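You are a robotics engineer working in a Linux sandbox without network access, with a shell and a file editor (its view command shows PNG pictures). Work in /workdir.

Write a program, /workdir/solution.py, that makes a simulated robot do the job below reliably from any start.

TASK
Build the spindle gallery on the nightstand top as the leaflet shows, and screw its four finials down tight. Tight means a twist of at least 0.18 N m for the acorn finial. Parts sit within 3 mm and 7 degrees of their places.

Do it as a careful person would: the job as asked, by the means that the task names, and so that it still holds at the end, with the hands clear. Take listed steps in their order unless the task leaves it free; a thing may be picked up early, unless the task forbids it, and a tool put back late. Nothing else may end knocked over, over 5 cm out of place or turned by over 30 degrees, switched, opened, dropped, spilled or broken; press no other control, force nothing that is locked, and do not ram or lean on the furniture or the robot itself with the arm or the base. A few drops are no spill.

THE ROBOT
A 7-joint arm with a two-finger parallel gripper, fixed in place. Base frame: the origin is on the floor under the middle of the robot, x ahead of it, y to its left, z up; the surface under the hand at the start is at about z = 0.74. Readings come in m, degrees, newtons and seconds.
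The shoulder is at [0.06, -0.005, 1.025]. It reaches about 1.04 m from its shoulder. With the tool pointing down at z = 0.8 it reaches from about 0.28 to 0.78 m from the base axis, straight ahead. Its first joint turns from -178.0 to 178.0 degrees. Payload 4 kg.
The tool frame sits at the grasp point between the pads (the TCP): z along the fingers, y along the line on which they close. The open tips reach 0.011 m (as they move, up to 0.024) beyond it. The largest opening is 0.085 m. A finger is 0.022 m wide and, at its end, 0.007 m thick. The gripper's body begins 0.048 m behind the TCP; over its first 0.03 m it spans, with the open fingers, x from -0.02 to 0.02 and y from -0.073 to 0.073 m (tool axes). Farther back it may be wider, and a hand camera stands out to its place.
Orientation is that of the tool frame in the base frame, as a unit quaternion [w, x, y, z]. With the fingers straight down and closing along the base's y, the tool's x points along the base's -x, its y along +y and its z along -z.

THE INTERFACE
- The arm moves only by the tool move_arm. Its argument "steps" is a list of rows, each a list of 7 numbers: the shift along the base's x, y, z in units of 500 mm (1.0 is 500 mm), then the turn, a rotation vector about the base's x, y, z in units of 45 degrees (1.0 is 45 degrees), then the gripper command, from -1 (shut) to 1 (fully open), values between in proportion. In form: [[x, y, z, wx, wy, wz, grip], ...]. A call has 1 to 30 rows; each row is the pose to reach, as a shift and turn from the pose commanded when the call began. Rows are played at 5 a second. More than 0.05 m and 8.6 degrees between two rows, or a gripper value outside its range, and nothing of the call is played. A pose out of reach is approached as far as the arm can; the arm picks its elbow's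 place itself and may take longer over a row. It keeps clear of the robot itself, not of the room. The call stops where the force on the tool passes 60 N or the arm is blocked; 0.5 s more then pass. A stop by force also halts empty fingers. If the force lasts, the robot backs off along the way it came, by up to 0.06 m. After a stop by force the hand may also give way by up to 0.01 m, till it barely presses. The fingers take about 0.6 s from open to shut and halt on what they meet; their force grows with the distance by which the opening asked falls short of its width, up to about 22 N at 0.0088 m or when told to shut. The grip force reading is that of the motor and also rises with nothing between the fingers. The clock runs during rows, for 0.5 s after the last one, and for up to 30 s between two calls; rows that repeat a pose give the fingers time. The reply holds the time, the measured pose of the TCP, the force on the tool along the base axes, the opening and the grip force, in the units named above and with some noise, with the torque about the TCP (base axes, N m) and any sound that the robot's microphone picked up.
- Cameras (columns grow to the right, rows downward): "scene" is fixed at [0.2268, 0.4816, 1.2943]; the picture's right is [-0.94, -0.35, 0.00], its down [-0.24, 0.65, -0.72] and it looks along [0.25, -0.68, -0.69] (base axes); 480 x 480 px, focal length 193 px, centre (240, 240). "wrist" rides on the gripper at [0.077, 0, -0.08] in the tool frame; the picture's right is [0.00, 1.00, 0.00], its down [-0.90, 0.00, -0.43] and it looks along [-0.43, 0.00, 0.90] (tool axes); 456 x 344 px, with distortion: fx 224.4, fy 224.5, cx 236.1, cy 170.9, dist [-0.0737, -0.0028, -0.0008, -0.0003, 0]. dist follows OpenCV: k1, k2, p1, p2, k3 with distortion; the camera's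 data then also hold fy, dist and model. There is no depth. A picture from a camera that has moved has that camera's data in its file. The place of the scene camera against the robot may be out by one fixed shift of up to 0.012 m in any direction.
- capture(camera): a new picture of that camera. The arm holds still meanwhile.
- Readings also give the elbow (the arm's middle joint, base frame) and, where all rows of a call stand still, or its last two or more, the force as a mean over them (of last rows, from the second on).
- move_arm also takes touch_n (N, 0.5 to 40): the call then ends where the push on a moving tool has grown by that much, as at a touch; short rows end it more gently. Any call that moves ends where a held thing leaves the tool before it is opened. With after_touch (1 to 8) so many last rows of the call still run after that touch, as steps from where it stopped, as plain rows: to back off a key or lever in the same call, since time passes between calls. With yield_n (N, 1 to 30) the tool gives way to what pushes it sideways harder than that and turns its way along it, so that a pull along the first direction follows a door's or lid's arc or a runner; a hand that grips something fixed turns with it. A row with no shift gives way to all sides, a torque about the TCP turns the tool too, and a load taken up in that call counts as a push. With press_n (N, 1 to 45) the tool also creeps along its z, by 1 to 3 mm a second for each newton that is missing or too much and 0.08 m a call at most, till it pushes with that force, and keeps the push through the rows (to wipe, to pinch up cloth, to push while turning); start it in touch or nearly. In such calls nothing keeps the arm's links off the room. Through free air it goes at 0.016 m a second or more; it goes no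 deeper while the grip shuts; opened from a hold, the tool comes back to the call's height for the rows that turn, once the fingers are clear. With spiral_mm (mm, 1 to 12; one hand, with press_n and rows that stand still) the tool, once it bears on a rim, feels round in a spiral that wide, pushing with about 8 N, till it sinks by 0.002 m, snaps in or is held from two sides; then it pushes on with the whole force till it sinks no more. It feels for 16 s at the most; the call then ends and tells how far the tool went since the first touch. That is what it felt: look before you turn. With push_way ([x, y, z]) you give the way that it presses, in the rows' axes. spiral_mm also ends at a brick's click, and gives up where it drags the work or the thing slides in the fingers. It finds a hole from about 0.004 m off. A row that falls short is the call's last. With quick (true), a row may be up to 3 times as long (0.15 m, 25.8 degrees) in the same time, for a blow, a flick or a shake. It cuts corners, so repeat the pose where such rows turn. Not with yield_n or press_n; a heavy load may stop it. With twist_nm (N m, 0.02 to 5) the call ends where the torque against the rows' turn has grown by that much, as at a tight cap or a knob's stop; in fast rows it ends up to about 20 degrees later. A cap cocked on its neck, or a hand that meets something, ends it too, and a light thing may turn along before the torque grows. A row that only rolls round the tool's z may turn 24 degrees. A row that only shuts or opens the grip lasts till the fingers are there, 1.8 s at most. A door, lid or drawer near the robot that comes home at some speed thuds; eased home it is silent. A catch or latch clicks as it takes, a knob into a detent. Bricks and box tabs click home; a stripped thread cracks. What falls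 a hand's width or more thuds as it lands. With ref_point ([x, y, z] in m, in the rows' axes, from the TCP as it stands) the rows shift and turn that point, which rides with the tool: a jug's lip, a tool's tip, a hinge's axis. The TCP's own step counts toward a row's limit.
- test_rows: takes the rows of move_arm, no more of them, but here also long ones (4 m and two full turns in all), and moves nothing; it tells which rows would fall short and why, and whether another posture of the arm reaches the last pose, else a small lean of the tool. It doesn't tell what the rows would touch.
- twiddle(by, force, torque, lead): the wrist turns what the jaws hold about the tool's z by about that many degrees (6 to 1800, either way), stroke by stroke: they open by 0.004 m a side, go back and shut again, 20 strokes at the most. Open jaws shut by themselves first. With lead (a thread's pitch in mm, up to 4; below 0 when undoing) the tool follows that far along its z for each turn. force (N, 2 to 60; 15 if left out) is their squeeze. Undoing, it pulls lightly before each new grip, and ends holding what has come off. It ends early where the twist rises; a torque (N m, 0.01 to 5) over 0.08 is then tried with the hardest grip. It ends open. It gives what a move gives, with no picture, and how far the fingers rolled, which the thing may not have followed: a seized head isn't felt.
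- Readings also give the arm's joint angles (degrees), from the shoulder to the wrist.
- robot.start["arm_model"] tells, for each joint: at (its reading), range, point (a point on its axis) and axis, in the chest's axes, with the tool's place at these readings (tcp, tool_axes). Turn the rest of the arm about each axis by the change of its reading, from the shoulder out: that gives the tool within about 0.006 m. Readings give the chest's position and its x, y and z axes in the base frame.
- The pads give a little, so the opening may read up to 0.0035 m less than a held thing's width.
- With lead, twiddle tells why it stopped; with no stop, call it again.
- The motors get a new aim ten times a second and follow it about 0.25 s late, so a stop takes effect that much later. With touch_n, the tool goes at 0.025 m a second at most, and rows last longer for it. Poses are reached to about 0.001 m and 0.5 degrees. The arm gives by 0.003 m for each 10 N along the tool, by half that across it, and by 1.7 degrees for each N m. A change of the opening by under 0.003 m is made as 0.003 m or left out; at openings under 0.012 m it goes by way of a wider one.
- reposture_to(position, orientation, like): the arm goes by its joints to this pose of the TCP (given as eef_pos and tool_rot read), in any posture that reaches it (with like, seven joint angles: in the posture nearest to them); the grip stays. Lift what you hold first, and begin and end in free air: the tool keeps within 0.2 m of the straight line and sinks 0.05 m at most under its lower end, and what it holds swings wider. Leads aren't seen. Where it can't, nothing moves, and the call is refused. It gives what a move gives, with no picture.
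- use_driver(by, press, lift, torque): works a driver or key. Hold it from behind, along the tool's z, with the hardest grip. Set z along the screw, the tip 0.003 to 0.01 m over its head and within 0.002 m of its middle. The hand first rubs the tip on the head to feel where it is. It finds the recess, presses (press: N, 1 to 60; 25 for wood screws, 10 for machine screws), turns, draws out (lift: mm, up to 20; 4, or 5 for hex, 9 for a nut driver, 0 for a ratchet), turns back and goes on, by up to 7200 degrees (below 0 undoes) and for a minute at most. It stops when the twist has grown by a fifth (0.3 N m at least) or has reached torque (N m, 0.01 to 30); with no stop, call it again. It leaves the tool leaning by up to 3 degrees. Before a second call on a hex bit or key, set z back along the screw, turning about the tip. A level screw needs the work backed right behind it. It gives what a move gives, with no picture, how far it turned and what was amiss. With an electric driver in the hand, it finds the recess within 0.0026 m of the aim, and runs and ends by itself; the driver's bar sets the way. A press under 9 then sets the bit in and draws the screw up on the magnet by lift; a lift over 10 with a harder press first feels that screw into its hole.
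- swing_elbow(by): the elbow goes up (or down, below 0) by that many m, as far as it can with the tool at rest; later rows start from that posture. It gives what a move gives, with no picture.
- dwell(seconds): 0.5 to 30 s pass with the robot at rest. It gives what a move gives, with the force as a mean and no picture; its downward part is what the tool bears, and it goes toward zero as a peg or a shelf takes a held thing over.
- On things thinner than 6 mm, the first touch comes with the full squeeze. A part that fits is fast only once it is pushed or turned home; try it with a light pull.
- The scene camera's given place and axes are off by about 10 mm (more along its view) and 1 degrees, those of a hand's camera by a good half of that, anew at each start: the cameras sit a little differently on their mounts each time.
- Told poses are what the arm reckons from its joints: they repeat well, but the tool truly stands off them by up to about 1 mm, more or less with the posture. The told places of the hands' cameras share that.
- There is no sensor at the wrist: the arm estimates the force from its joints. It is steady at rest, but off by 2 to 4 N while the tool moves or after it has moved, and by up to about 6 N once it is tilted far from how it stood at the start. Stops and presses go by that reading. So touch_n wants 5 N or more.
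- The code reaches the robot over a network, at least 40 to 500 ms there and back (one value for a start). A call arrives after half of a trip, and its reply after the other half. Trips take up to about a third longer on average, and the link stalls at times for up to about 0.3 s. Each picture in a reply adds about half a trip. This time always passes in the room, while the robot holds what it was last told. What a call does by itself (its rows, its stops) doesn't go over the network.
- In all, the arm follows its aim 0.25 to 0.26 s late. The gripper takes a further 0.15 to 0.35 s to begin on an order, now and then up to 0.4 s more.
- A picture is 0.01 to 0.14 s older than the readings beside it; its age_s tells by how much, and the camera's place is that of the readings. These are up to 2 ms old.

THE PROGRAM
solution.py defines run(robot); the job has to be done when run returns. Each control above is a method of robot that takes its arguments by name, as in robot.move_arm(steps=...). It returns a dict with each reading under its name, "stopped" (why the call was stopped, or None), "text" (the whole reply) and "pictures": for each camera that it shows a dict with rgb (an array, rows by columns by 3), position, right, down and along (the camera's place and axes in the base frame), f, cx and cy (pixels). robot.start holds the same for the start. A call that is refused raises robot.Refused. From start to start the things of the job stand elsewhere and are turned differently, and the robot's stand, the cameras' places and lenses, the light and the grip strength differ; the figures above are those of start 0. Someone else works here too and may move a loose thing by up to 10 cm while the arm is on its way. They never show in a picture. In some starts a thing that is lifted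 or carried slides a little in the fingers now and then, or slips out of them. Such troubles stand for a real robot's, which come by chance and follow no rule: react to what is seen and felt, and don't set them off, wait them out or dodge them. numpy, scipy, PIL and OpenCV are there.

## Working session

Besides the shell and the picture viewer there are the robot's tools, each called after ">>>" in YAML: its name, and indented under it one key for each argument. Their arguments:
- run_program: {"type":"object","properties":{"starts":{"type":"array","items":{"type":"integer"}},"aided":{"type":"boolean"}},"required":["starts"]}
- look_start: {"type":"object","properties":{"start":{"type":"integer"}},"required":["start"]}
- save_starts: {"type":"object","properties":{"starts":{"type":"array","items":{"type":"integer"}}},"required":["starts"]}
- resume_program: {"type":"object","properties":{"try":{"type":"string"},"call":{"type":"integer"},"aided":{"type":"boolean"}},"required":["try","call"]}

Start 0 reads:
clock: 0.0
eef_pos: [0.4503, -0.0953, 1.101]
tool_rot: [0.001, 0.0, 1.0, 0.0]
wrist_force: [0.0, 0.0, 0.0]
moment: [0.0, 0.0, 0.0]
opening: 0.0852
grip_force: 0.1
joint angles: [-0.4, 12.0, 17.4, 83.1, -3.6, 85.3, -162.3]
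elbow: [0.1491, -0.0061, 1.4359]
chest position: [0.0001, -0.0001, 1.0249]
chest axes: [[1.0, -0.0002, 0.0], [0.0002, 1.0, 0.0], [0.0, 0.0, 1.0]]
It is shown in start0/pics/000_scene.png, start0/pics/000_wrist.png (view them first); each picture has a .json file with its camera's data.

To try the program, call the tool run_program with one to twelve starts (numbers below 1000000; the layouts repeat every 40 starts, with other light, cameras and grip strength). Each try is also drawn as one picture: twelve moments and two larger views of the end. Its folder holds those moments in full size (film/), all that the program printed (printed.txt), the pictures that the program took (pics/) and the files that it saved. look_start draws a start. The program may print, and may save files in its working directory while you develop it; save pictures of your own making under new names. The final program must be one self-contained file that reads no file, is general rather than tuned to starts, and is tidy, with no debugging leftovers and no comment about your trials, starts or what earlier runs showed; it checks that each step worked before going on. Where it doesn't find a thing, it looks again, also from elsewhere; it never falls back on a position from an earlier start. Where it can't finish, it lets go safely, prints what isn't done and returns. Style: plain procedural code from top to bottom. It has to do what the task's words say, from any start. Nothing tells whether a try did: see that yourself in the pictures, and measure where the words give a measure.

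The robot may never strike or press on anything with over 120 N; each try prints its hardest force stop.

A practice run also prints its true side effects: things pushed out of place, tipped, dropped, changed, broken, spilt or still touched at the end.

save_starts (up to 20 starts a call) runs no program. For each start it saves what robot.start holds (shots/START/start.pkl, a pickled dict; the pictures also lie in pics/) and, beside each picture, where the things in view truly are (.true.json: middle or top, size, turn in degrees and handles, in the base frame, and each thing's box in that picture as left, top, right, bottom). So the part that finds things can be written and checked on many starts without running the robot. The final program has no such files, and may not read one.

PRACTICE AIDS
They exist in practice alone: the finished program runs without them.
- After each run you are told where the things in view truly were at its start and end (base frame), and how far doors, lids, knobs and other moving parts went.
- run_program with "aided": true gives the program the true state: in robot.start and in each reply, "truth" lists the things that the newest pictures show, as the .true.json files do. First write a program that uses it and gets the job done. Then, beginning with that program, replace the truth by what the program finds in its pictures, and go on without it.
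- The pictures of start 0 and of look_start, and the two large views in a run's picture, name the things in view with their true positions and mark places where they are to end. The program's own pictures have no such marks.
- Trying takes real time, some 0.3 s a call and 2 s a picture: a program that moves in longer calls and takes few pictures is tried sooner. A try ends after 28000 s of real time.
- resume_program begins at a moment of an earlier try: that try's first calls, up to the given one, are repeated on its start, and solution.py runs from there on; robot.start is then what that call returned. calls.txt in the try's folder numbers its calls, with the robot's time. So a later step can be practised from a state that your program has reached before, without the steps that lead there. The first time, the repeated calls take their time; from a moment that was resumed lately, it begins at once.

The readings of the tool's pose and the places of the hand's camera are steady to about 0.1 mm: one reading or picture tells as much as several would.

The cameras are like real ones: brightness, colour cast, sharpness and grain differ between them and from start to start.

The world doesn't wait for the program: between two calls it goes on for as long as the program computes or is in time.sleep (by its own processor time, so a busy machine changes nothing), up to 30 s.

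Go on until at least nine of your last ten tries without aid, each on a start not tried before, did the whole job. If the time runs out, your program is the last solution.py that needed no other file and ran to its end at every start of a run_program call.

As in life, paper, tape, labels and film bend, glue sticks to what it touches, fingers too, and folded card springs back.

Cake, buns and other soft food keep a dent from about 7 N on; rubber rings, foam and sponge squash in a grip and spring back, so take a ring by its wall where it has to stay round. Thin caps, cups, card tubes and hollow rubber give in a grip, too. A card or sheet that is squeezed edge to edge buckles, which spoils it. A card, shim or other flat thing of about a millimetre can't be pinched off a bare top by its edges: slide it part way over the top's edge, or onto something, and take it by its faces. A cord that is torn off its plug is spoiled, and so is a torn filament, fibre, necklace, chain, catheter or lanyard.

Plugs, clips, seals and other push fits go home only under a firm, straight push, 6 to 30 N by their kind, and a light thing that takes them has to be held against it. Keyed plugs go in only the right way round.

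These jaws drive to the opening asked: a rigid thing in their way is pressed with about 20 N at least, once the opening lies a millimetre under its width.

```bash
cd /workdir; ls -laR . | head -50; cat start0/pics/*.json; nproc; free -g; python3 -c "import cv2, scipy, numpy; print(cv2.__version__, scipy.__version__, numpy.__version__)"; pip list 2>/dev/null
```

```text
.:
total 16
drwxr-xr-x  4 agent agent 4096 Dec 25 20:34 .
drwxr-xr-x 22 root  root  4096 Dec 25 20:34 ..
drwxr-xr-x  2 agent agent 4096 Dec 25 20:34 pics
drwxr-xr-x  3 agent agent 4096 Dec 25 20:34 start0

./pics:
total 8
drwxr-xr-x 2 agent agent 4096 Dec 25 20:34 .
drwxr-xr-x 4 agent agent 4096 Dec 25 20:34 ..

./start0:
total 12
drwxr-xr-x 3 agent agent 4096 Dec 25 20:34 .
drwxr-xr-x 4 agent agent 4096 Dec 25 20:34 ..
drwxr-xr-x 2 agent agent 4096 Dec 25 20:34 pics

./start0/pics:
total 640
drwxr-xr-x 2 agent agent   4096 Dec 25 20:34 .
drwxr-xr-x 3 agent agent   4096 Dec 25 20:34 ..
-rw-r--r-- 1 agent agent    199 Jan  1  1970 000_scene.json
-rw-r--r-- 1 agent agent 366920 Jan  1  1970 000_scene.png
-rw-r--r-- 1 agent agent    278 Jan  1  1970 000_wrist.json
-rw-r--r-- 1 agent agent 270044 Jan  1  1970 000_wrist.png
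{"position": [0.2268, 0.4816, 1.2943], "right": [-0.9372, -0.3489, 0.0], "down": [-0.2406, 0.6463, -0.7241], "along": [0.2526, -0.6786, -0.6897], "f": 193.0, "cx": 240.0, "cy": 240.0, "age_s": 0.119}{"position": [0.3727, -0.0947, 1.1814], "right": [0.0005, 1.0, 0.0001], "down": [0.9024, -0.0005, 0.4311], "along": [0.4311, -0.0002, -0.9024], "f": 224.4, "cx": 236.1, "cy": 170.9, "fy": 224.5, "dist": [-0.0737, -0.0028, -0.0008, -0.0003, 0], "model": "radial", "age_s": 0.054}2
               total        used        free      shared  buff/cache   available
Mem:               3           0           3           0           0           3
Swap:              0           0           0
4.12.0 1.16.1 2.3.5
```

View /workdir/start0/pics/000_scene.png

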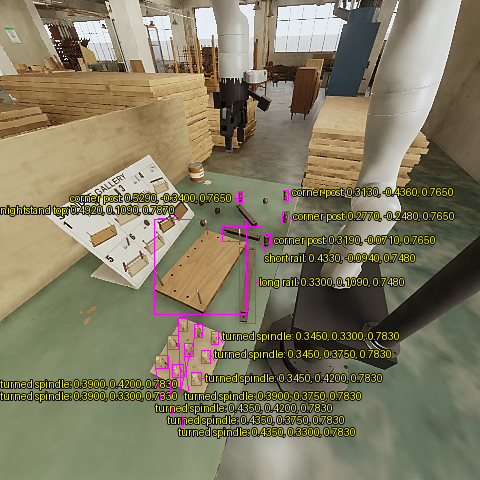

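View /workdir/start0/pics/000_wrist.png

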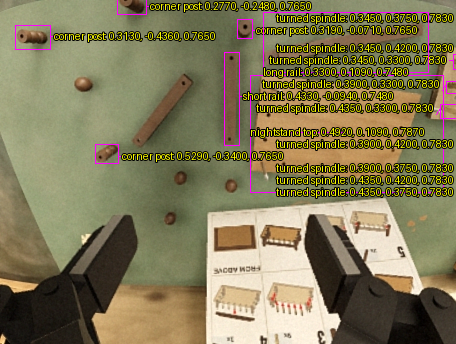

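>>> save_starts:
  starts: [0,1,2,3,4,5,6,7,8,9,10,11,12,13,14,15,16,17,18,19]

```text
shots/0: start.pkl, pics/000_scene.true.json, pics/000_wrist.true.json
shots/1: start.pkl, pics/000_scene.true.json, pics/000_wrist.true.json
shots/2: start.pkl, pics/000_scene.true.json, pics/000_wrist.true.json
shots/3: start.pkl, pics/000_scene.true.json, pics/000_wrist.true.json
shots/4: start.pkl, pics/000_scene.true.json, pics/000_wrist.true.json
shots/5: start.pkl, pics/000_scene.true.json, pics/000_wrist.true.json
shots/6: start.pkl, pics/000_scene.true.json, pics/000_wrist.true.json
shots/7: start.pkl, pics/000_scene.true.json, pics/000_wrist.true.json
shots/8: start.pkl, pics/000_scene.true.json, pics/000_wrist.true.json
shots/9: start.pkl, pics/000_scene.true.json, pics/000_wrist.true.json
shots/10: start.pkl, pics/000_scene.true.json, pics/000_wrist.true.json
shots/11: start.pkl, pics/000_scene.true.json, pics/000_wrist.true.json
shots/12: start.pkl, pics/000_scene.true.json, pics/000_wrist.true.json
shots/13: start.pkl, pics/000_scene.true.json, pics/000_wrist.true.json
shots/14: start.pkl, pics/000_scene.true.json, pics/000_wrist.true.json
shots/15: start.pkl, pics/000_scene.true.json, pics/000_wrist.true.json
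shots/16: start.pkl, pics/000_scene.true.json, pics/000_wrist.true.json
shots/17: start.pkl, pics/000_scene.true.json, pics/000_wrist.true.json
shots/18: start.pkl, pics/000_scene.true.json, pics/000_wrist.true.json
shots/19: start.pkl, pics/000_scene.true.json, pics/000_wrist.true.json
```

>>> look_start:
  start: 1

```text
clock: 0.0
eef_pos: [0.2579, 0.3801, 1.0715]
tool_rot: [0.0, 0.0, 1.0, 0.0]
wrist_force: [0.0, 0.0, 0.0]
moment: [0.0, 0.0, 0.0]
opening: 0.0851
grip_force: 0.1
joint angles: [60.3, 16.4, -2.8, 82.4, 0.8, 81.3, 116.9]
elbow: [0.1231, 0.0998, 1.429]
chest position: [-0.0001, 0.0001, 1.0247]
chest axes: [[1.0, 0.0, 0.0], [0.0, 1.0, 0.0], [0.0, 0.0, 1.0]]
pictures: runs/002_start1/pics/000_scene.png, runs/002_start1/pics/000_wrist.png
```

```bash
cd /workdir; cat shots/0/pics/000_scene.true.json; echo; cat shots/0/pics/000_wrist.true.json; echo; ls -R shots/0 runs; python3 -c "
import pickle
d=pickle.load(open('shots/0/start.pkl','rb'))
for k,v in d.items():
    if k!='pictures': print(k, v)
print({k:(v if k!='rgb' else v.shape) for k,v in d['pictures']['wrist'].items()})
"
```

```text
{"time_s": 0.0, "things": [{"name": "nightstand top", "centre": [0.492, 0.109, 0.787], "size": [0.31, 0.184, 0.094], "yaw": -94.0, "tilt": 0, "foot_top_z": [0.74, 0.834], "box": [154, 219, 246, 314]}, {"name": "corner post", "centre": [0.529, -0.34, 0.765], "size": [0.022, 0.021, 0.05], "yaw": 30.0, "tilt": 0, "foot_top_z": [0.74, 0.79], "box": [238, 191, 242, 202]}, {"name": "corner post", "centre": [0.313, -0.436, 0.765], "size": [0.022, 0.021, 0.05], "yaw": -121.0, "tilt": 0, "foot_top_z": [0.74, 0.79], "box": [283, 190, 288, 200]}, {"name": "corner post", "centre": [0.277, -0.248, 0.765], "size": [0.022, 0.021, 0.05], "yaw": 37.0, "tilt": 0, "foot_top_z": [0.74, 0.79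], "box": [282, 211, 289, 223]}, {"name": "corner post", "centre": [0.319, -0.071, 0.765], "size": [0.022, 0.021, 0.05], "yaw": 179.0, "tilt": 0, "foot_top_z": [0.74, 0.79], "box": [263, 234, 270, 247]}, {"name": "turned spindle", "centre": [0.345, 0.42, 0.783], "size": [0.013, 0.013, 0.063], "yaw": -90.0, "tilt": 0, "foot_top_z": [0.751, 0.814], "box": [191, 372, 201, 385]}, {"name": "turned spindle", "centre": [0.345, 0.375, 0.783], "size": [0.013, 0.013, 0.063], "yaw": -90.0, "tilt": 0, "foot_top_z": [0.751, 0.814], "box": [201, 350, 210, 363]}, {"name": "turned spindle", "centre": [0.345, 0.33, 0.783], "size": [0.013, 0.013, 0.063], "yaw": -90.0, "tilt": 0, "foot_top_z": [0.751, 0.814], "box": [211, 331, 218, 344]}, {"name": "turned spindle", "centre": [0.39, 0.42, 0.783], "size": [0.013, 0.013, 0.063], "yaw": -90.0, "tilt": 0, "foot_top_z": [0.751, 0.814], "box": [172, 364, 183, 377]}, {"name": "turned spindle", "centre": [0.39, 0.375, 0.783], "size": [0.013, 0.013, 0.063], "yaw": -90.0, "tilt": 0, "foot_top_z": [0.751, 0.814], "box": [184, 343, 193, 356]}, {"name": "turned spindle", "centre": [0.39, 0.33, 0.783], "size": [0.013, 0.013, 0.063], "yaw": -90.0, "tilt": 0, "foot_top_z": [0.751, 0.814], "box": [194, 324, 202, 337]}, {"name": "turned spindle", "centre": [0.435, 0.42, 0.783], "size": [0.013, 0.013, 0.063], "yaw": -90.0, "tilt": 0, "foot_top_z": [0.751, 0.814], "box": [155, 355, 167, 368]}, {"name": "turned spindle", "centre": [0.435, 0.375, 0.783], "size": [0.013, 0.013, 0.063], "yaw": -90.0, "tilt": 0, "foot_top_z": [0.751, 0.814], "box": [167, 335, 178, 349]}, {"name": "turned spindle", "centre": [0.435, 0.33, 0.783], "size": [0.013, 0.013, 0.063], "yaw": -90.0, "tilt": 0, "foot_top_z": [0.751, 0.814], "box": [178, 318, 187, 331]}, {"name": "long rail",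 "centre": [0.33, 0.109, 0.748], "size": [0.292, 0.022, 0.016], "yaw": -77.0, "tilt": 0, "foot_top_z": [0.74, 0.756], "box": [239, 247, 255, 323]}, {"name": "short rail", "centre": [0.433, -0.094, 0.748], "size": [0.166, 0.022, 0.016], "yaw": -2.0, "tilt": 0, "foot_top_z": [0.74, 0.756], "box": [222, 226, 261, 241]}]}
{"time_s": 0.0, "things": [{"name": "nightstand top", "centre": [0.492, 0.109, 0.787], "size": [0.31, 0.184, 0.094], "yaw": -94.0, "tilt": 0, "foot_top_z": [0.74, 0.834], "box": [250, 75, 443, 192]}, {"name": "corner post", "centre": [0.529, -0.34, 0.765], "size": [0.022, 0.021, 0.05], "yaw": 30.0, "tilt": 0, "foot_top_z": [0.74, 0.79], "box": [95, 144, 118, 163]}, {"name": "corner post", "centre": [0.313, -0.436, 0.765], "size": [0.022, 0.021, 0.05], "yaw": -121.0, "tilt": 0, "foot_top_z": [0.74, 0.79], "box": [15, 25, 50, 49]}, {"name": "corner post", "centre": [0.277, -0.248, 0.765], "size": [0.022, 0.021, 0.05], "yaw": 37.0, "tilt": 0, "foot_top_z": [0.74, 0.79], "box": [117, -11, 146, 14]}, {"name": "corner post", "centre": [0.319, -0.071, 0.765], "size": [0.022, 0.021, 0.05], "yaw": 179.0, "tilt": 0, "foot_top_z": [0.74, 0.79], "box": [237, 19, 252, 38]}, {"name": "turned spindle", "centre": [0.345, 0.42, 0.783], "size": [0.013, 0.013, 0.063], "yaw": -90.0, "tilt": 0, "foot_top_z": [0.751, 0.814], "box": [485, 61, 510, 77]}, {"name": "turned spindle", "centre": [0.345, 0.375, 0.783], "size": [0.013, 0.013, 0.063], "yaw": -90.0, "tilt": 0, "foot_top_z": [0.751, 0.814], "box": [469, 57, 498, 73]}, {"name": "turned spindle", "centre": [0.345, 0.33, 0.783], "size": [0.013, 0.013, 0.063], "yaw": -90.0, "tilt": 0, "foot_top_z": [0.751, 0.814], "box": [453, 54, 483, 69]}, {"name": "turned spindle", "centre": [0.39, 0.42, 0.783], "size": [0.013, 0.013, 0.063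], "yaw": -90.0, "tilt": 0, "foot_top_z": [0.751, 0.814], "box": [484, 87, 506, 98]}, {"name": "turned spindle", "centre": [0.39, 0.375, 0.783], "size": [0.013, 0.013, 0.063], "yaw": -90.0, "tilt": 0, "foot_top_z": [0.751, 0.814], "box": [466, 84, 493, 95]}, {"name": "turned spindle", "centre": [0.39, 0.33, 0.783], "size": [0.013, 0.013, 0.063], "yaw": -90.0, "tilt": 0, "foot_top_z": [0.751, 0.814], "box": [446, 81, 476, 93]}, {"name": "turned spindle", "centre": [0.435, 0.42, 0.783], "size": [0.013, 0.013, 0.063], "yaw": -90.0, "tilt": 0, "foot_top_z": [0.751, 0.814], "box": [475, 107, 501, 121]}, {"name": "turned spindle", "centre": [0.435, 0.375, 0.783], "size": [0.013, 0.013, 0.063], "yaw": -90.0, "tilt": 0, "foot_top_z": [0.751, 0.814], "box": [458, 105, 486, 119]}, {"name": "turned spindle", "centre": [0.435, 0.33, 0.783], "size": [0.013, 0.013, 0.063], "yaw": -90.0, "tilt": 0, "foot_top_z": [0.751, 0.814], "box": [440, 104, 469, 118]}, {"name": "long rail", "centre": [0.33, 0.109, 0.748], "size": [0.292, 0.022, 0.016], "yaw": -77.0, "tilt": 0, "foot_top_z": [0.74, 0.756], "box": [263, 12, 428, 72]}, {"name": "short rail", "centre": [0.433, -0.094, 0.748], "size": [0.166, 0.022, 0.016], "yaw": -2.0, "tilt": 0, "foot_top_z": [0.74, 0.756], "box": [224, 52, 239, 145]}]}
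runs:
002_start1

runs/002_start1:
pics

runs/002_start1/pics:
000_scene.json
000_scene.png
000_wrist.json
000_wrist.png

shots/0:
pics
start.pkl

shots/0/pics:
000_scene.json
000_scene.png
000_scene.true.json
000_wrist.json
000_wrist.png
000_wrist.true.json
stopped None
text clock: 0.0
eef_pos: [0.4503, -0.0953, 1.101]
tool_rot: [0.001, 0.0, 1.0, 0.0]
wrist_force: [0.0, 0.0, 0.0]
moment: [0.0, 0.0, 0.0]
opening: 0.0852
grip_force: 0.1
joint angles: [-0.4, 12.0, 17.4, 83.1, -3.6, 85.3, -162.3]
elbow: [0.1491, -0.0061, 1.4359]
chest position: [0.0001, -0.0001, 1.0249]
chest axes: [[1.0, -0.0002, 0.0], [0.0002, 1.0, 0.0], [0.0, 0.0, 1.0]]
clock 0.0
eef_pos [0.4503, -0.0953, 1.101]
tool_rot [0.001, 0.0, 1.0, 0.0]
wrist_force [0.0, 0.0, 0.0]
moment [0.0, 0.0, 0.0]
opening 0.0852
grip_force 0.1
joint angles [-0.4, 12.0, 17.4, 83.1, -3.6, 85.3, -162.3]
elbow [0.1491, -0.0061, 1.4359]
chest position [0.0001, -0.0001, 1.0249]
chest axes [[1.0, -0.0002, 0.0], [0.0002, 1.0, 0.0], [0.0, 0.0, 1.0]]
arm_model {'at': [-0.38, 12.02, 17.38, 83.12, -3.59, 85.35, -162.31], 'range': [[-175.0, 175.0], [-126.0, 126.0], [-175.0, 175.0], [2.0, 145.0], [-175.0, 175.0], [-117.0, 117.0], [-175.0, 175.0]], 'point': [[0.06, 0.0, -0.1284], [0.06, -0.0054, 0.0], [0.1037, -0.012, 0.2058], [0.1494, -0.0063, 0.4111], [0.3493, -0.0633, 0.3941], [0.4499, -0.0952, 0.3856], [0.4501, -0.0951, 0.2181]], 'axis': [[0.0, 0.0, 1.0], [0.0066, 1.0, 0.0], [-0.2082, 0.0014, -0.9781], [0.2985, 0.9524, -0.0622], [-0.9496, 0.3029, 0.0801], [0.3039, 0.9527, 0.0002], [-0.001, 0.0001, 1.0]], 'slides': [False, False, False, False, False, False, False], 'tcp': [0.4503, -0.0951, 0.0761], 'tool_axes': [[-1.0, 0.0001, -0.001], [0.0001, 1.0, -0.0001], [0.001, -0.0001, -1.0]]}
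{'position': array([ 0.3727, -0.0947,  1.1814]), 'right': array([5.e-04, 1.e+00, 1.e-04]), 'down': array([ 9.024e-01, -5.000e-04,  4.311e-01]), 'along': array([ 4.311e-01, -2.000e-04, -9.024e-01]), 'f': 224.4, 'cx': 236.1, 'cy': 170.9, 'fy': 224.5, 'dist': array([-0.0737, -0.0028, -0.0008, -0.0003,  0.    ]), 'model': 'radial', 'age_s': 0.054, 'rgb': (344, 456, 3)}
```

View /workdir/runs/002_start1/pics/000_scene.png

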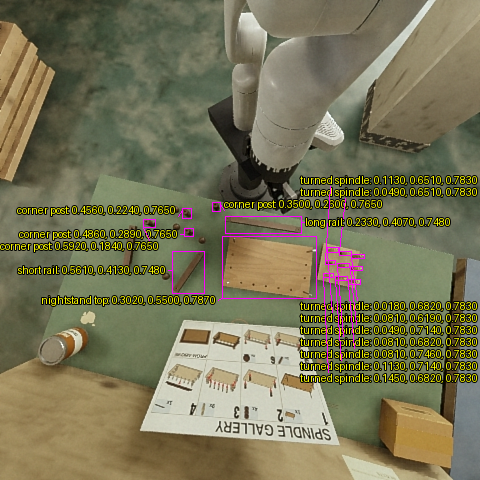

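View /workdir/runs/002_start1/pics/000_wrist.png

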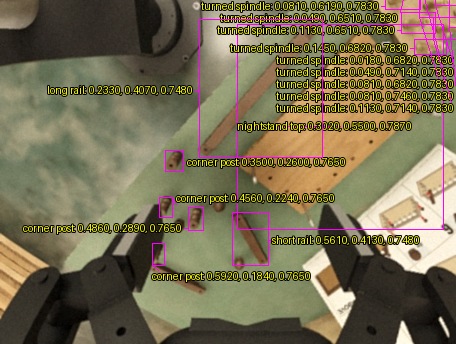

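```bash
cd /workdir; mkdir -p dev; cat > dev/mont.py <<'E'
import pickle, numpy as np, cv2, json
for cam in ['scene','wrist']:
    for g in range(0,20,10):
        ims=[]
        for s in range(g,g+10):
            d=pickle.load(open(f'shots/{s}/start.pkl','rb'))
            im=d['pictures'][cam]['rgb'][:,:,::-1].copy()
            cv2.putText(im,str(s),(5,25),0,1,(0,0,255),2)
            ims.append(im)
        ims+= [ims[0]*0]*2
        cv2.imwrite(f'dev/m_{cam}_{g}.png',np.vstack([np.hstack(ims[i*4:i*4+4]) for i in range(3)]))
for s in range(20):
    d=pickle.load(open(f'shots/{s}/start.pkl','rb'))
    T={}
    for cam in ['scene','wrist']:
        for t in json.load(open(f'shots/{s}/pics/000_{cam}.true.json'))['things']:
            T[(t['name'],tuple(t['centre']))]=t
    print(s,d['eef_pos'],d['tool_rot'],d['arm_model']['point'][1],d['chest position'], d['pictures']['scene']['position'],d['pictures']['scene']['f'], d['pictures']['wrist']['f'])
    from collections import Counter
    print('   ',Counter(k[0] for k in T))
    seen=set()
    for k,t in T.items():
        if k[0] not in seen: print('    ',t['name'],t['centre'],t['size'],t['yaw'],t['foot_top_z'])
        seen.add(k[0])
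E
python3 dev/mont.py
```

```text
0 [0.4503, -0.0953, 1.101] [0.001, 0.0, 1.0, 0.0] [0.06, -0.0054, 0.0] [0.0001, -0.0001, 1.0249] [0.2268 0.4816 1.2943] 193.0 224.4
    Counter({'turned spindle': 9, 'corner post': 4, 'nightstand top': 1, 'long rail': 1, 'short rail': 1})
     nightstand top [0.492, 0.109, 0.787] [0.31, 0.184, 0.094] -94.0 [0.74, 0.834]
     corner post [0.529, -0.34, 0.765] [0.022, 0.021, 0.05] 30.0 [0.74, 0.79]
     turned spindle [0.345, 0.42, 0.783] [0.013, 0.013, 0.063] -90.0 [0.751, 0.814]
     long rail [0.33, 0.109, 0.748] [0.292, 0.022, 0.016] -77.0 [0.74, 0.756]
     short rail [0.433, -0.094, 0.748] [0.166, 0.022, 0.016] -2.0 [0.74, 0.756]
1 [0.2579, 0.3801, 1.0715] [0.0, 0.0, 1.0, 0.0] [0.0647, -0.0027, 0.0] [-0.0001, 0.0001, 1.0247] [0.3981 0.4966 1.4462] 188.9 224.4
    Counter({'turned spindle': 9, 'corner post': 4, 'nightstand top': 1, 'long rail': 1, 'short rail': 1})
     nightstand top [0.302, 0.55, 0.787] [0.31, 0.184, 0.094] -40.0 [0.74, 0.834]
     corner post [0.456, 0.224, 0.765] [0.022, 0.021, 0.05] -20.0 [0.74, 0.79]
     turned spindle [0.018, 0.682, 0.783] [0.013, 0.013, 0.063] -45.0 [0.751, 0.814]
     long rail [0.233, 0.407, 0.748] [0.292, 0.022, 0.016] -41.0 [0.74, 0.756]
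     short rail [0.561, 0.413, 0.748] [0.166, 0.022, 0.016] -155.0 [0.74, 0.756]
2 [0.2913, 0.3565, 1.0211] [0.0, 0.001, 1.0, 0.001] [0.0644, -0.0031, 0.0] [-0.0001, -0.0002, 1.025] [ 0.059  -0.483   1.4539] 185.3 224.4
    Counter({'turned spindle': 7, 'corner post': 4, 'short rail': 2, 'nightstand top': 1, 'long rail': 1, 'acorn finial': 1})
     nightstand top [0.554, 0.22, 0.787] [0.31, 0.184, 0.094] -93.0 [0.74, 0.834]
     corner post [0.536, -0.158, 0.765] [0.022, 0.021, 0.05] -36.0 [0.74, 0.79]
     turned spindle [0.445, 0.52, 0.783] [0.013, 0.013, 0.063] -90.0 [0.751, 0.814]
     long rail [0.403, 0.192, 0.748] [0.292, 0.022, 0.016] -96.0 [0.74, 0.756]
     short rail [0.487, -0.255, 0.748] [0.166, 0.022, 0.016] 94.0 [0.74, 0.756]
     acorn finial [0.722, -0.229, 0.755] [0.026, 0.026, 0.031] -39.0 [0.74, 0.771]
3 [0.4212, 0.185, 1.1021] [0.001, 0.0, 1.0, 0.0] [0.0604, -0.0054, 0.0] [-0.0001, 0.0001, 1.0248] [0.3966 0.6367 1.4496] 202.6 224.4
    Counter({'turned spindle': 9, 'corner post': 4, 'nightstand top': 1, 'long rail': 1, 'short rail': 1})
     nightstand top [0.295, 0.553, 0.787] [0.31, 0.184, 0.094] -42.0 [0.74, 0.834]
     corner post [0.422, 0.262, 0.765] [0.022, 0.021, 0.05] 44.0 [0.74, 0.79]
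     turned spindle [0.017, 0.682, 0.783] [0.013, 0.013, 0.063] -45.0 [0.751, 0.814]
     long rail [0.22, 0.433, 0.748] [0.292, 0.022, 0.016] -45.0 [0.74, 0.756]
     short rail [0.498, 0.568, 0.748] [0.166, 0.022, 0.016] 118.0 [0.74, 0.756]
4 [0.2322, 0.3969, 1.0549] [0.0, 0.0, 1.0, 0.0] [0.0649, -0.0022, 0.0] [-0.0001, 0.0001, 1.0247] [0.3965 0.6422 1.4473] 242.0 224.4
    Counter({'turned spindle': 9, 'corner post': 4, 'nightstand top': 1, 'long rail': 1, 'short rail': 1})
     nightstand top [0.302, 0.498, 0.787] [0.31, 0.184, 0.094] -48.0 [0.74, 0.834]
     corner post [0.585, 0.425, 0.765] [0.022, 0.021, 0.05] 7.0 [0.74, 0.79]
     turned spindle [-0.018, 0.647, 0.783] [0.013, 0.013, 0.063] -45.0 [0.751, 0.814]
     long rail [0.168, 0.403, 0.748] [0.292, 0.022, 0.016] 132.0 [0.74, 0.756]
     short rail [0.623, 0.163, 0.748] [0.166, 0.022, 0.016] -150.0 [0.74, 0.756]
5 [0.4267, 0.1356, 1.0167] [0.001, 0.0, 1.0, 0.0] [0.0583, -0.0051, 0.0] [-0.0001, -0.0001, 1.0249] [0.0653 0.4961 1.2909] 206.8 224.4
    Counter({'turned spindle': 9, 'corner post': 4, 'nightstand top': 1, 'long rail': 1, 'short rail': 1})
     nightstand top [0.429, 0.506, 0.787] [0.31, 0.184, 0.094] -40.0 [0.74, 0.834]
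     corner post [0.467, 0.244, 0.765] [0.022, 0.021, 0.05] 173.0 [0.74, 0.79]
     turned spindle [0.123, 0.647, 0.783] [0.013, 0.013, 0.063] -45.0 [0.751, 0.814]
     long rail [0.32, 0.403, 0.748] [0.292, 0.022, 0.016] 132.0 [0.74, 0.756]
     short rail [0.58, 0.355, 0.748] [0.166, 0.022, 0.016] 41.0 [0.74, 0.756]
6 [0.4257, 0.173, 1.119] [0.001, 0.0, 1.0, 0.0] [0.06, -0.0054, 0.0] [0.0002, -0.0, 1.0247] [0.0621 0.4928 1.4498] 196.2 224.4
    Counter({'turned spindle': 9, 'corner post': 4, 'nightstand top': 1, 'long rail': 1, 'short rail': 1})
     nightstand top [0.433, 0.54, 0.787] [0.31, 0.184, 0.094] 145.0 [0.74, 0.834]
     corner post [0.58, 0.109, 0.765] [0.022, 0.021, 0.05] 27.0 [0.74, 0.79]
     turned spindle [0.124, 0.647, 0.783] [0.013, 0.013, 0.063] -45.0 [0.751, 0.814]
     long rail [0.255, 0.447, 0.748] [0.292, 0.022, 0.016] -45.0 [0.74, 0.756]
     short rail [0.616, 0.398, 0.748] [0.166, 0.022, 0.016] 58.0 [0.74, 0.756]
7 [0.424, 0.1789, 1.0593] [-0.002, 0.002, 1.0, 0.001] [0.06, -0.0054, 0.0] [-0.0001, 0.0001, 1.0247] [0.2308 0.4866 1.2921] 218.5 224.4
    Counter({'turned spindle': 9, 'corner post': 4, 'nightstand top': 1, 'long rail': 1, 'short rail': 1})
     nightstand top [0.477, 0.173, 0.787] [0.31, 0.184, 0.094] -90.0 [0.74, 0.834]
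     corner post [0.543, -0.129, 0.765] [0.022, 0.021, 0.05] -107.0 [0.74, 0.79]
     turned spindle [0.395, 0.47, 0.783] [0.013, 0.013, 0.063] -90.0 [0.751, 0.814]
     long rail [0.334, 0.219, 0.748] [0.292, 0.022, 0.016] -87.0 [0.74, 0.756]
     short rail [0.516, -0.059, 0.748] [0.166, 0.022, 0.016] -1.0 [0.74, 0.756]
8 [0.4928, -0.2361, 1.0444] [0.0, 0.0, 1.0, -0.001] [0.0594, -0.0053, 0.0] [0.0001, 0.0, 1.0249] [0.0657 0.633  1.4588] 226.7 224.4
    Counter({'turned spindle': 9, 'corner post': 4, 'nightstand top': 1, 'long rail': 1, 'short rail': 1})
     nightstand top [0.602, 0.136, 0.787] [0.31, 0.184, 0.094] 86.0 [0.74, 0.834]
     corner post [0.537, -0.131, 0.765] [0.022, 0.021, 0.05] 125.0 [0.74, 0.79]
     turned spindle [0.495, 0.47, 0.783] [0.013, 0.013, 0.063] -90.0 [0.751, 0.814]
     long rail [0.45, 0.039, 0.748] [0.292, 0.022, 0.016] -87.0 [0.74, 0.756]
     short rail [0.727, -0.187, 0.748] [0.166, 0.022, 0.016] 158.0 [0.74, 0.756]
9 [0.4274, -0.1303, 1.1052] [-0.001, -0.001, 1.0, -0.001] [0.0607, -0.0053, 0.0] [0.0, -0.0001, 1.0248] [ 0.0646 -0.4854  1.4554] 192.7 224.4
    Counter({'turned spindle': 6, 'corner post': 4, 'short rail': 2, 'acorn finial': 2, 'nightstand top': 1, 'long rail': 1})
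     nightstand top [0.479, 0.21, 0.787] [0.31, 0.184, 0.094] -97.0 [0.74, 0.834]
     corner post [0.403, -0.32, 0.765] [0.022, 0.021, 0.05] -31.0 [0.74, 0.79]
     turned spindle [0.345, 0.43, 0.783] [0.013, 0.013, 0.063] -90.0 [0.751, 0.814]
     long rail [0.303, 0.242, 0.748] [0.292, 0.022, 0.016] 101.0 [0.74, 0.756]
     short rail [0.353, 0.0, 0.748] [0.166, 0.022, 0.016] -4.0 [0.74, 0.756]
     acorn finial [0.619, -0.212, 0.755] [0.026, 0.026, 0.031] -59.0 [0.74, 0.771]
10 [0.4419, -0.0905, 1.0901] [0.0, 0.0, 1.0, 0.0] [0.0615, -0.0052, 0.0] [-0.0, -0.0001, 1.0249] [0.3946 0.6305 1.295 ] 206.5 224.4
    Counter({'turned spindle': 9, 'corner post': 4, 'nightstand top': 1, 'long rail': 1, 'short rail': 1})
     nightstand top [0.484, 0.146, 0.787] [0.31, 0.184, 0.094] -91.0 [0.74, 0.834]
     corner post [0.449, -0.039, 0.765] [0.022, 0.021, 0.05] 164.0 [0.74, 0.79]
     turned spindle [0.395, 0.47, 0.783] [0.013, 0.013, 0.063] -90.0 [0.751, 0.814]
     long rail [0.362, 0.15, 0.748] [0.292, 0.022, 0.016] -90.0 [0.74, 0.756]
     short rail [0.511, -0.089, 0.748] [0.166, 0.022, 0.016] -180.0 [0.74, 0.756]
11 [0.4092, 0.2093, 1.0876] [0.0, 0.0, 1.0, 0.0] [0.0606, -0.0053, 0.0] [-0.0001, 0.0001, 1.0247] [0.0651 0.6356 1.2957] 218.1 224.4
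    Counter({'turned spindle': 9, 'corner post': 4, 'nightstand top': 1, 'long rail': 1, 'short rail': 1})
     nightstand top [0.489, 0.084, 0.787] [0.31, 0.184, 0.094] -97.0 [0.74, 0.834]
     corner post [0.31, -0.351, 0.765] [0.022, 0.021, 0.05] -148.0 [0.74, 0.79]
     turned spindle [0.345, 0.42, 0.783] [0.013, 0.013, 0.063] -90.0 [0.751, 0.814]
     long rail [0.327, 0.14, 0.748] [0.292, 0.022, 0.016] -83.0 [0.74, 0.756]
     short rail [0.43, -0.117, 0.748] [0.166, 0.022, 0.016] -4.0 [0.74, 0.756]
12 [0.1746, 0.3333, 1.1197] [0.0, -0.001, 1.0, 0.0] [0.0651, -0.0018, 0.0] [0.0001, 0.0001, 1.0249] [0.2202 0.4935 1.4467] 207.4 224.4
    Counter({'turned spindle': 9, 'corner post': 4, 'nightstand top': 1, 'long rail': 1, 'short rail': 1})
     nightstand top [0.336, 0.509, 0.787] [0.31, 0.184, 0.094] 150.0 [0.74, 0.834]
     corner post [0.346, 0.227, 0.765] [0.022, 0.021, 0.05] -132.0 [0.74, 0.79]
     turned spindle [0.017, 0.612, 0.783] [0.013, 0.013, 0.063] -45.0 [0.751, 0.814]
     long rail [0.222, 0.379, 0.748] [0.292, 0.022, 0.016] -44.0 [0.74, 0.756]
     short rail [0.526, 0.377, 0.748] [0.166, 0.022, 0.016] 28.0 [0.74, 0.756]
13 [0.4125, 0.203, 1.1124] [0.0, 0.0, 1.0, 0.0] [0.0609, -0.0053, 0.0] [-0.0001, 0.0, 1.0248] [0.2323 0.6347 1.2944] 186.1 224.4
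    Counter({'turned spindle': 9, 'corner post': 4, 'nightstand top': 1, 'long rail': 1, 'short rail': 1})
     nightstand top [0.479, 0.173, 0.787] [0.31, 0.184, 0.094] -105.0 [0.74, 0.834]
     corner post [0.394, -0.119, 0.765] [0.022, 0.021, 0.05] 13.0 [0.74, 0.79]
     turned spindle [0.345, 0.52, 0.783] [0.013, 0.013, 0.063] -90.0 [0.751, 0.814]
     long rail [0.289, 0.205, 0.748] [0.292, 0.022, 0.016] -89.0 [0.74, 0.756]
     short rail [0.627, -0.098, 0.748] [0.166, 0.022, 0.016] -7.0 [0.74, 0.756]
14 [0.4566, -0.0476, 1.0387] [-0.001, 0.002, 1.0, 0.0] [0.0646, 0.0028, 0.0] [0.0001, -0.0001, 1.0247] [0.2245 0.4862 1.4501] 219.5 224.4
    Counter({'turned spindle': 9, 'corner post': 4, 'nightstand top': 1, 'long rail': 1, 'short rail': 1})
     nightstand top [0.525, 0.216, 0.787] [0.31, 0.184, 0.094] -82.0 [0.74, 0.834]
     corner post [0.405, -0.251, 0.765] [0.022, 0.021, 0.05] -21.0 [0.74, 0.79]
     turned spindle [0.395, 0.52, 0.783] [0.013, 0.013, 0.063] -90.0 [0.751, 0.814]
     long rail [0.353, 0.25, 0.748] [0.292, 0.022, 0.016] 103.0 [0.74, 0.756]
     short rail [0.456, -0.008, 0.748] [0.166, 0.022, 0.016] 9.0 [0.74, 0.756]
15 [0.4405, 0.1337, 1.1139] [0.001, 0.0, 1.0, 0.001] [0.0591, -0.0053, 0.0] [0.0001, 0.0001, 1.0248] [0.2322 0.4877 1.2922] 164.8 224.4
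    Counter({'turned spindle': 9, 'corner post': 4, 'nightstand top': 1, 'long rail': 1, 'short rail': 1})
     nightstand top [0.539, 0.276, 0.787] [0.31, 0.184, 0.094] -75.0 [0.74, 0.834]
     corner post [0.478, -0.165, 0.765] [0.022, 0.021, 0.05] -72.0 [0.74, 0.79]
     turned spindle [0.395, 0.57, 0.783] [0.013, 0.013, 0.063] -90.0 [0.751, 0.814]
     long rail [0.348, 0.071, 0.748] [0.292, 0.022, 0.016] 77.0 [0.74, 0.756]
     short rail [0.584, 0.034, 0.748] [0.166, 0.022, 0.016] 0.0 [0.74, 0.756]
16 [0.2536, 0.384, 1.0442] [0.0, 0.0, 1.0, 0.0] [0.0648, -0.0025, 0.0] [-0.0001, 0.0001, 1.0247] [0.3941 0.4912 1.448 ] 240.2 224.4
    Counter({'turned spindle': 9, 'corner post': 4, 'nightstand top': 1, 'long rail': 1, 'short rail': 1})
     nightstand top [0.457, 0.23, 0.787] [0.31, 0.184, 0.094] -90.0 [0.74, 0.834]
     corner post [0.305, -0.014, 0.765] [0.022, 0.021, 0.05] -113.0 [0.74, 0.79]
     turned spindle [0.345, 0.57, 0.783] [0.013, 0.013, 0.063] -90.0 [0.751, 0.814]
     long rail [0.306, 0.276, 0.748] [0.292, 0.022, 0.016] -89.0 [0.74, 0.756]
     short rail [0.473, 0.031, 0.748] [0.166, 0.022, 0.016] -4.0 [0.74, 0.756]
17 [0.0137, 0.4599, 1.0178] [0.0, 0.0, 1.0, 0.0] [0.0654, 0.0005, 0.0] [0.0002, -0.0001, 1.0246] [0.3923 0.6382 1.2899] 206.0 224.4
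    Counter({'turned spindle': 9, 'corner post': 4, 'nightstand top': 1, 'long rail': 1, 'short rail': 1})
     nightstand top [0.301, 0.527, 0.787] [0.31, 0.184, 0.094] 144.0 [0.74, 0.834]
     corner post [0.556, 0.172, 0.765] [0.022, 0.021, 0.05] -100.0 [0.74, 0.79]
     turned spindle [-0.018, 0.647, 0.783] [0.013, 0.013, 0.063] -45.0 [0.751, 0.814]
     long rail [0.252, 0.329, 0.748] [0.292, 0.022, 0.016] -47.0 [0.74, 0.756]
     short rail [0.417, 0.34, 0.748] [0.166, 0.022, 0.016] 36.0 [0.74, 0.756]
18 [0.4791, 0.2563, 1.0127] [0.0, -0.001, 1.0, 0.0] [0.0614, -0.0052, 0.0] [0.0, -0.0, 1.0249] [0.0629 0.6402 1.2913] 186.4 224.4
    Counter({'turned spindle': 9, 'corner post': 4, 'nightstand top': 1, 'long rail': 1, 'short rail': 1})
     nightstand top [0.405, 0.475, 0.787] [0.31, 0.184, 0.094] -58.0 [0.74, 0.834]
     corner post [0.6, 0.122, 0.765] [0.022, 0.021, 0.05] 85.0 [0.74, 0.79]
     turned spindle [0.088, 0.612, 0.783] [0.013, 0.013, 0.063] -45.0 [0.751, 0.814]
     long rail [0.267, 0.397, 0.748] [0.292, 0.022, 0.016] -45.0 [0.74, 0.756]
     short rail [0.518, 0.261, 0.748] [0.166, 0.022, 0.016] 65.0 [0.74, 0.756]
19 [0.3918, 0.3003, 1.0626] [0.001, 0.0, 1.0, 0.0] [0.0633, -0.0042, 0.0] [-0.0001, -0.0001, 1.0246] [0.0635 0.6425 1.2907] 163.2 224.4
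    Counter({'turned spindle': 6, 'corner post': 4, 'short rail': 2, 'acorn finial': 2, 'nightstand top': 1, 'long rail': 1})
     nightstand top [0.361, 0.515, 0.787] [0.31, 0.184, 0.094] -58.0 [0.74, 0.834]
     corner post [0.54, 0.179, 0.765] [0.022, 0.021, 0.05] -82.0 [0.74, 0.79]
     turned spindle [0.117, 0.583, 0.783] [0.013, 0.013, 0.063] -45.0 [0.751, 0.814]
     long rail [0.242, 0.404, 0.748] [0.292, 0.022, 0.016] -41.0 [0.74, 0.756]
     short rail [0.491, 0.348, 0.748] [0.166, 0.022, 0.016] 37.0 [0.74, 0.756]
     acorn finial [0.476, 0.173, 0.755] [0.026, 0.026, 0.031] -141.0 [0.74, 0.771]
```

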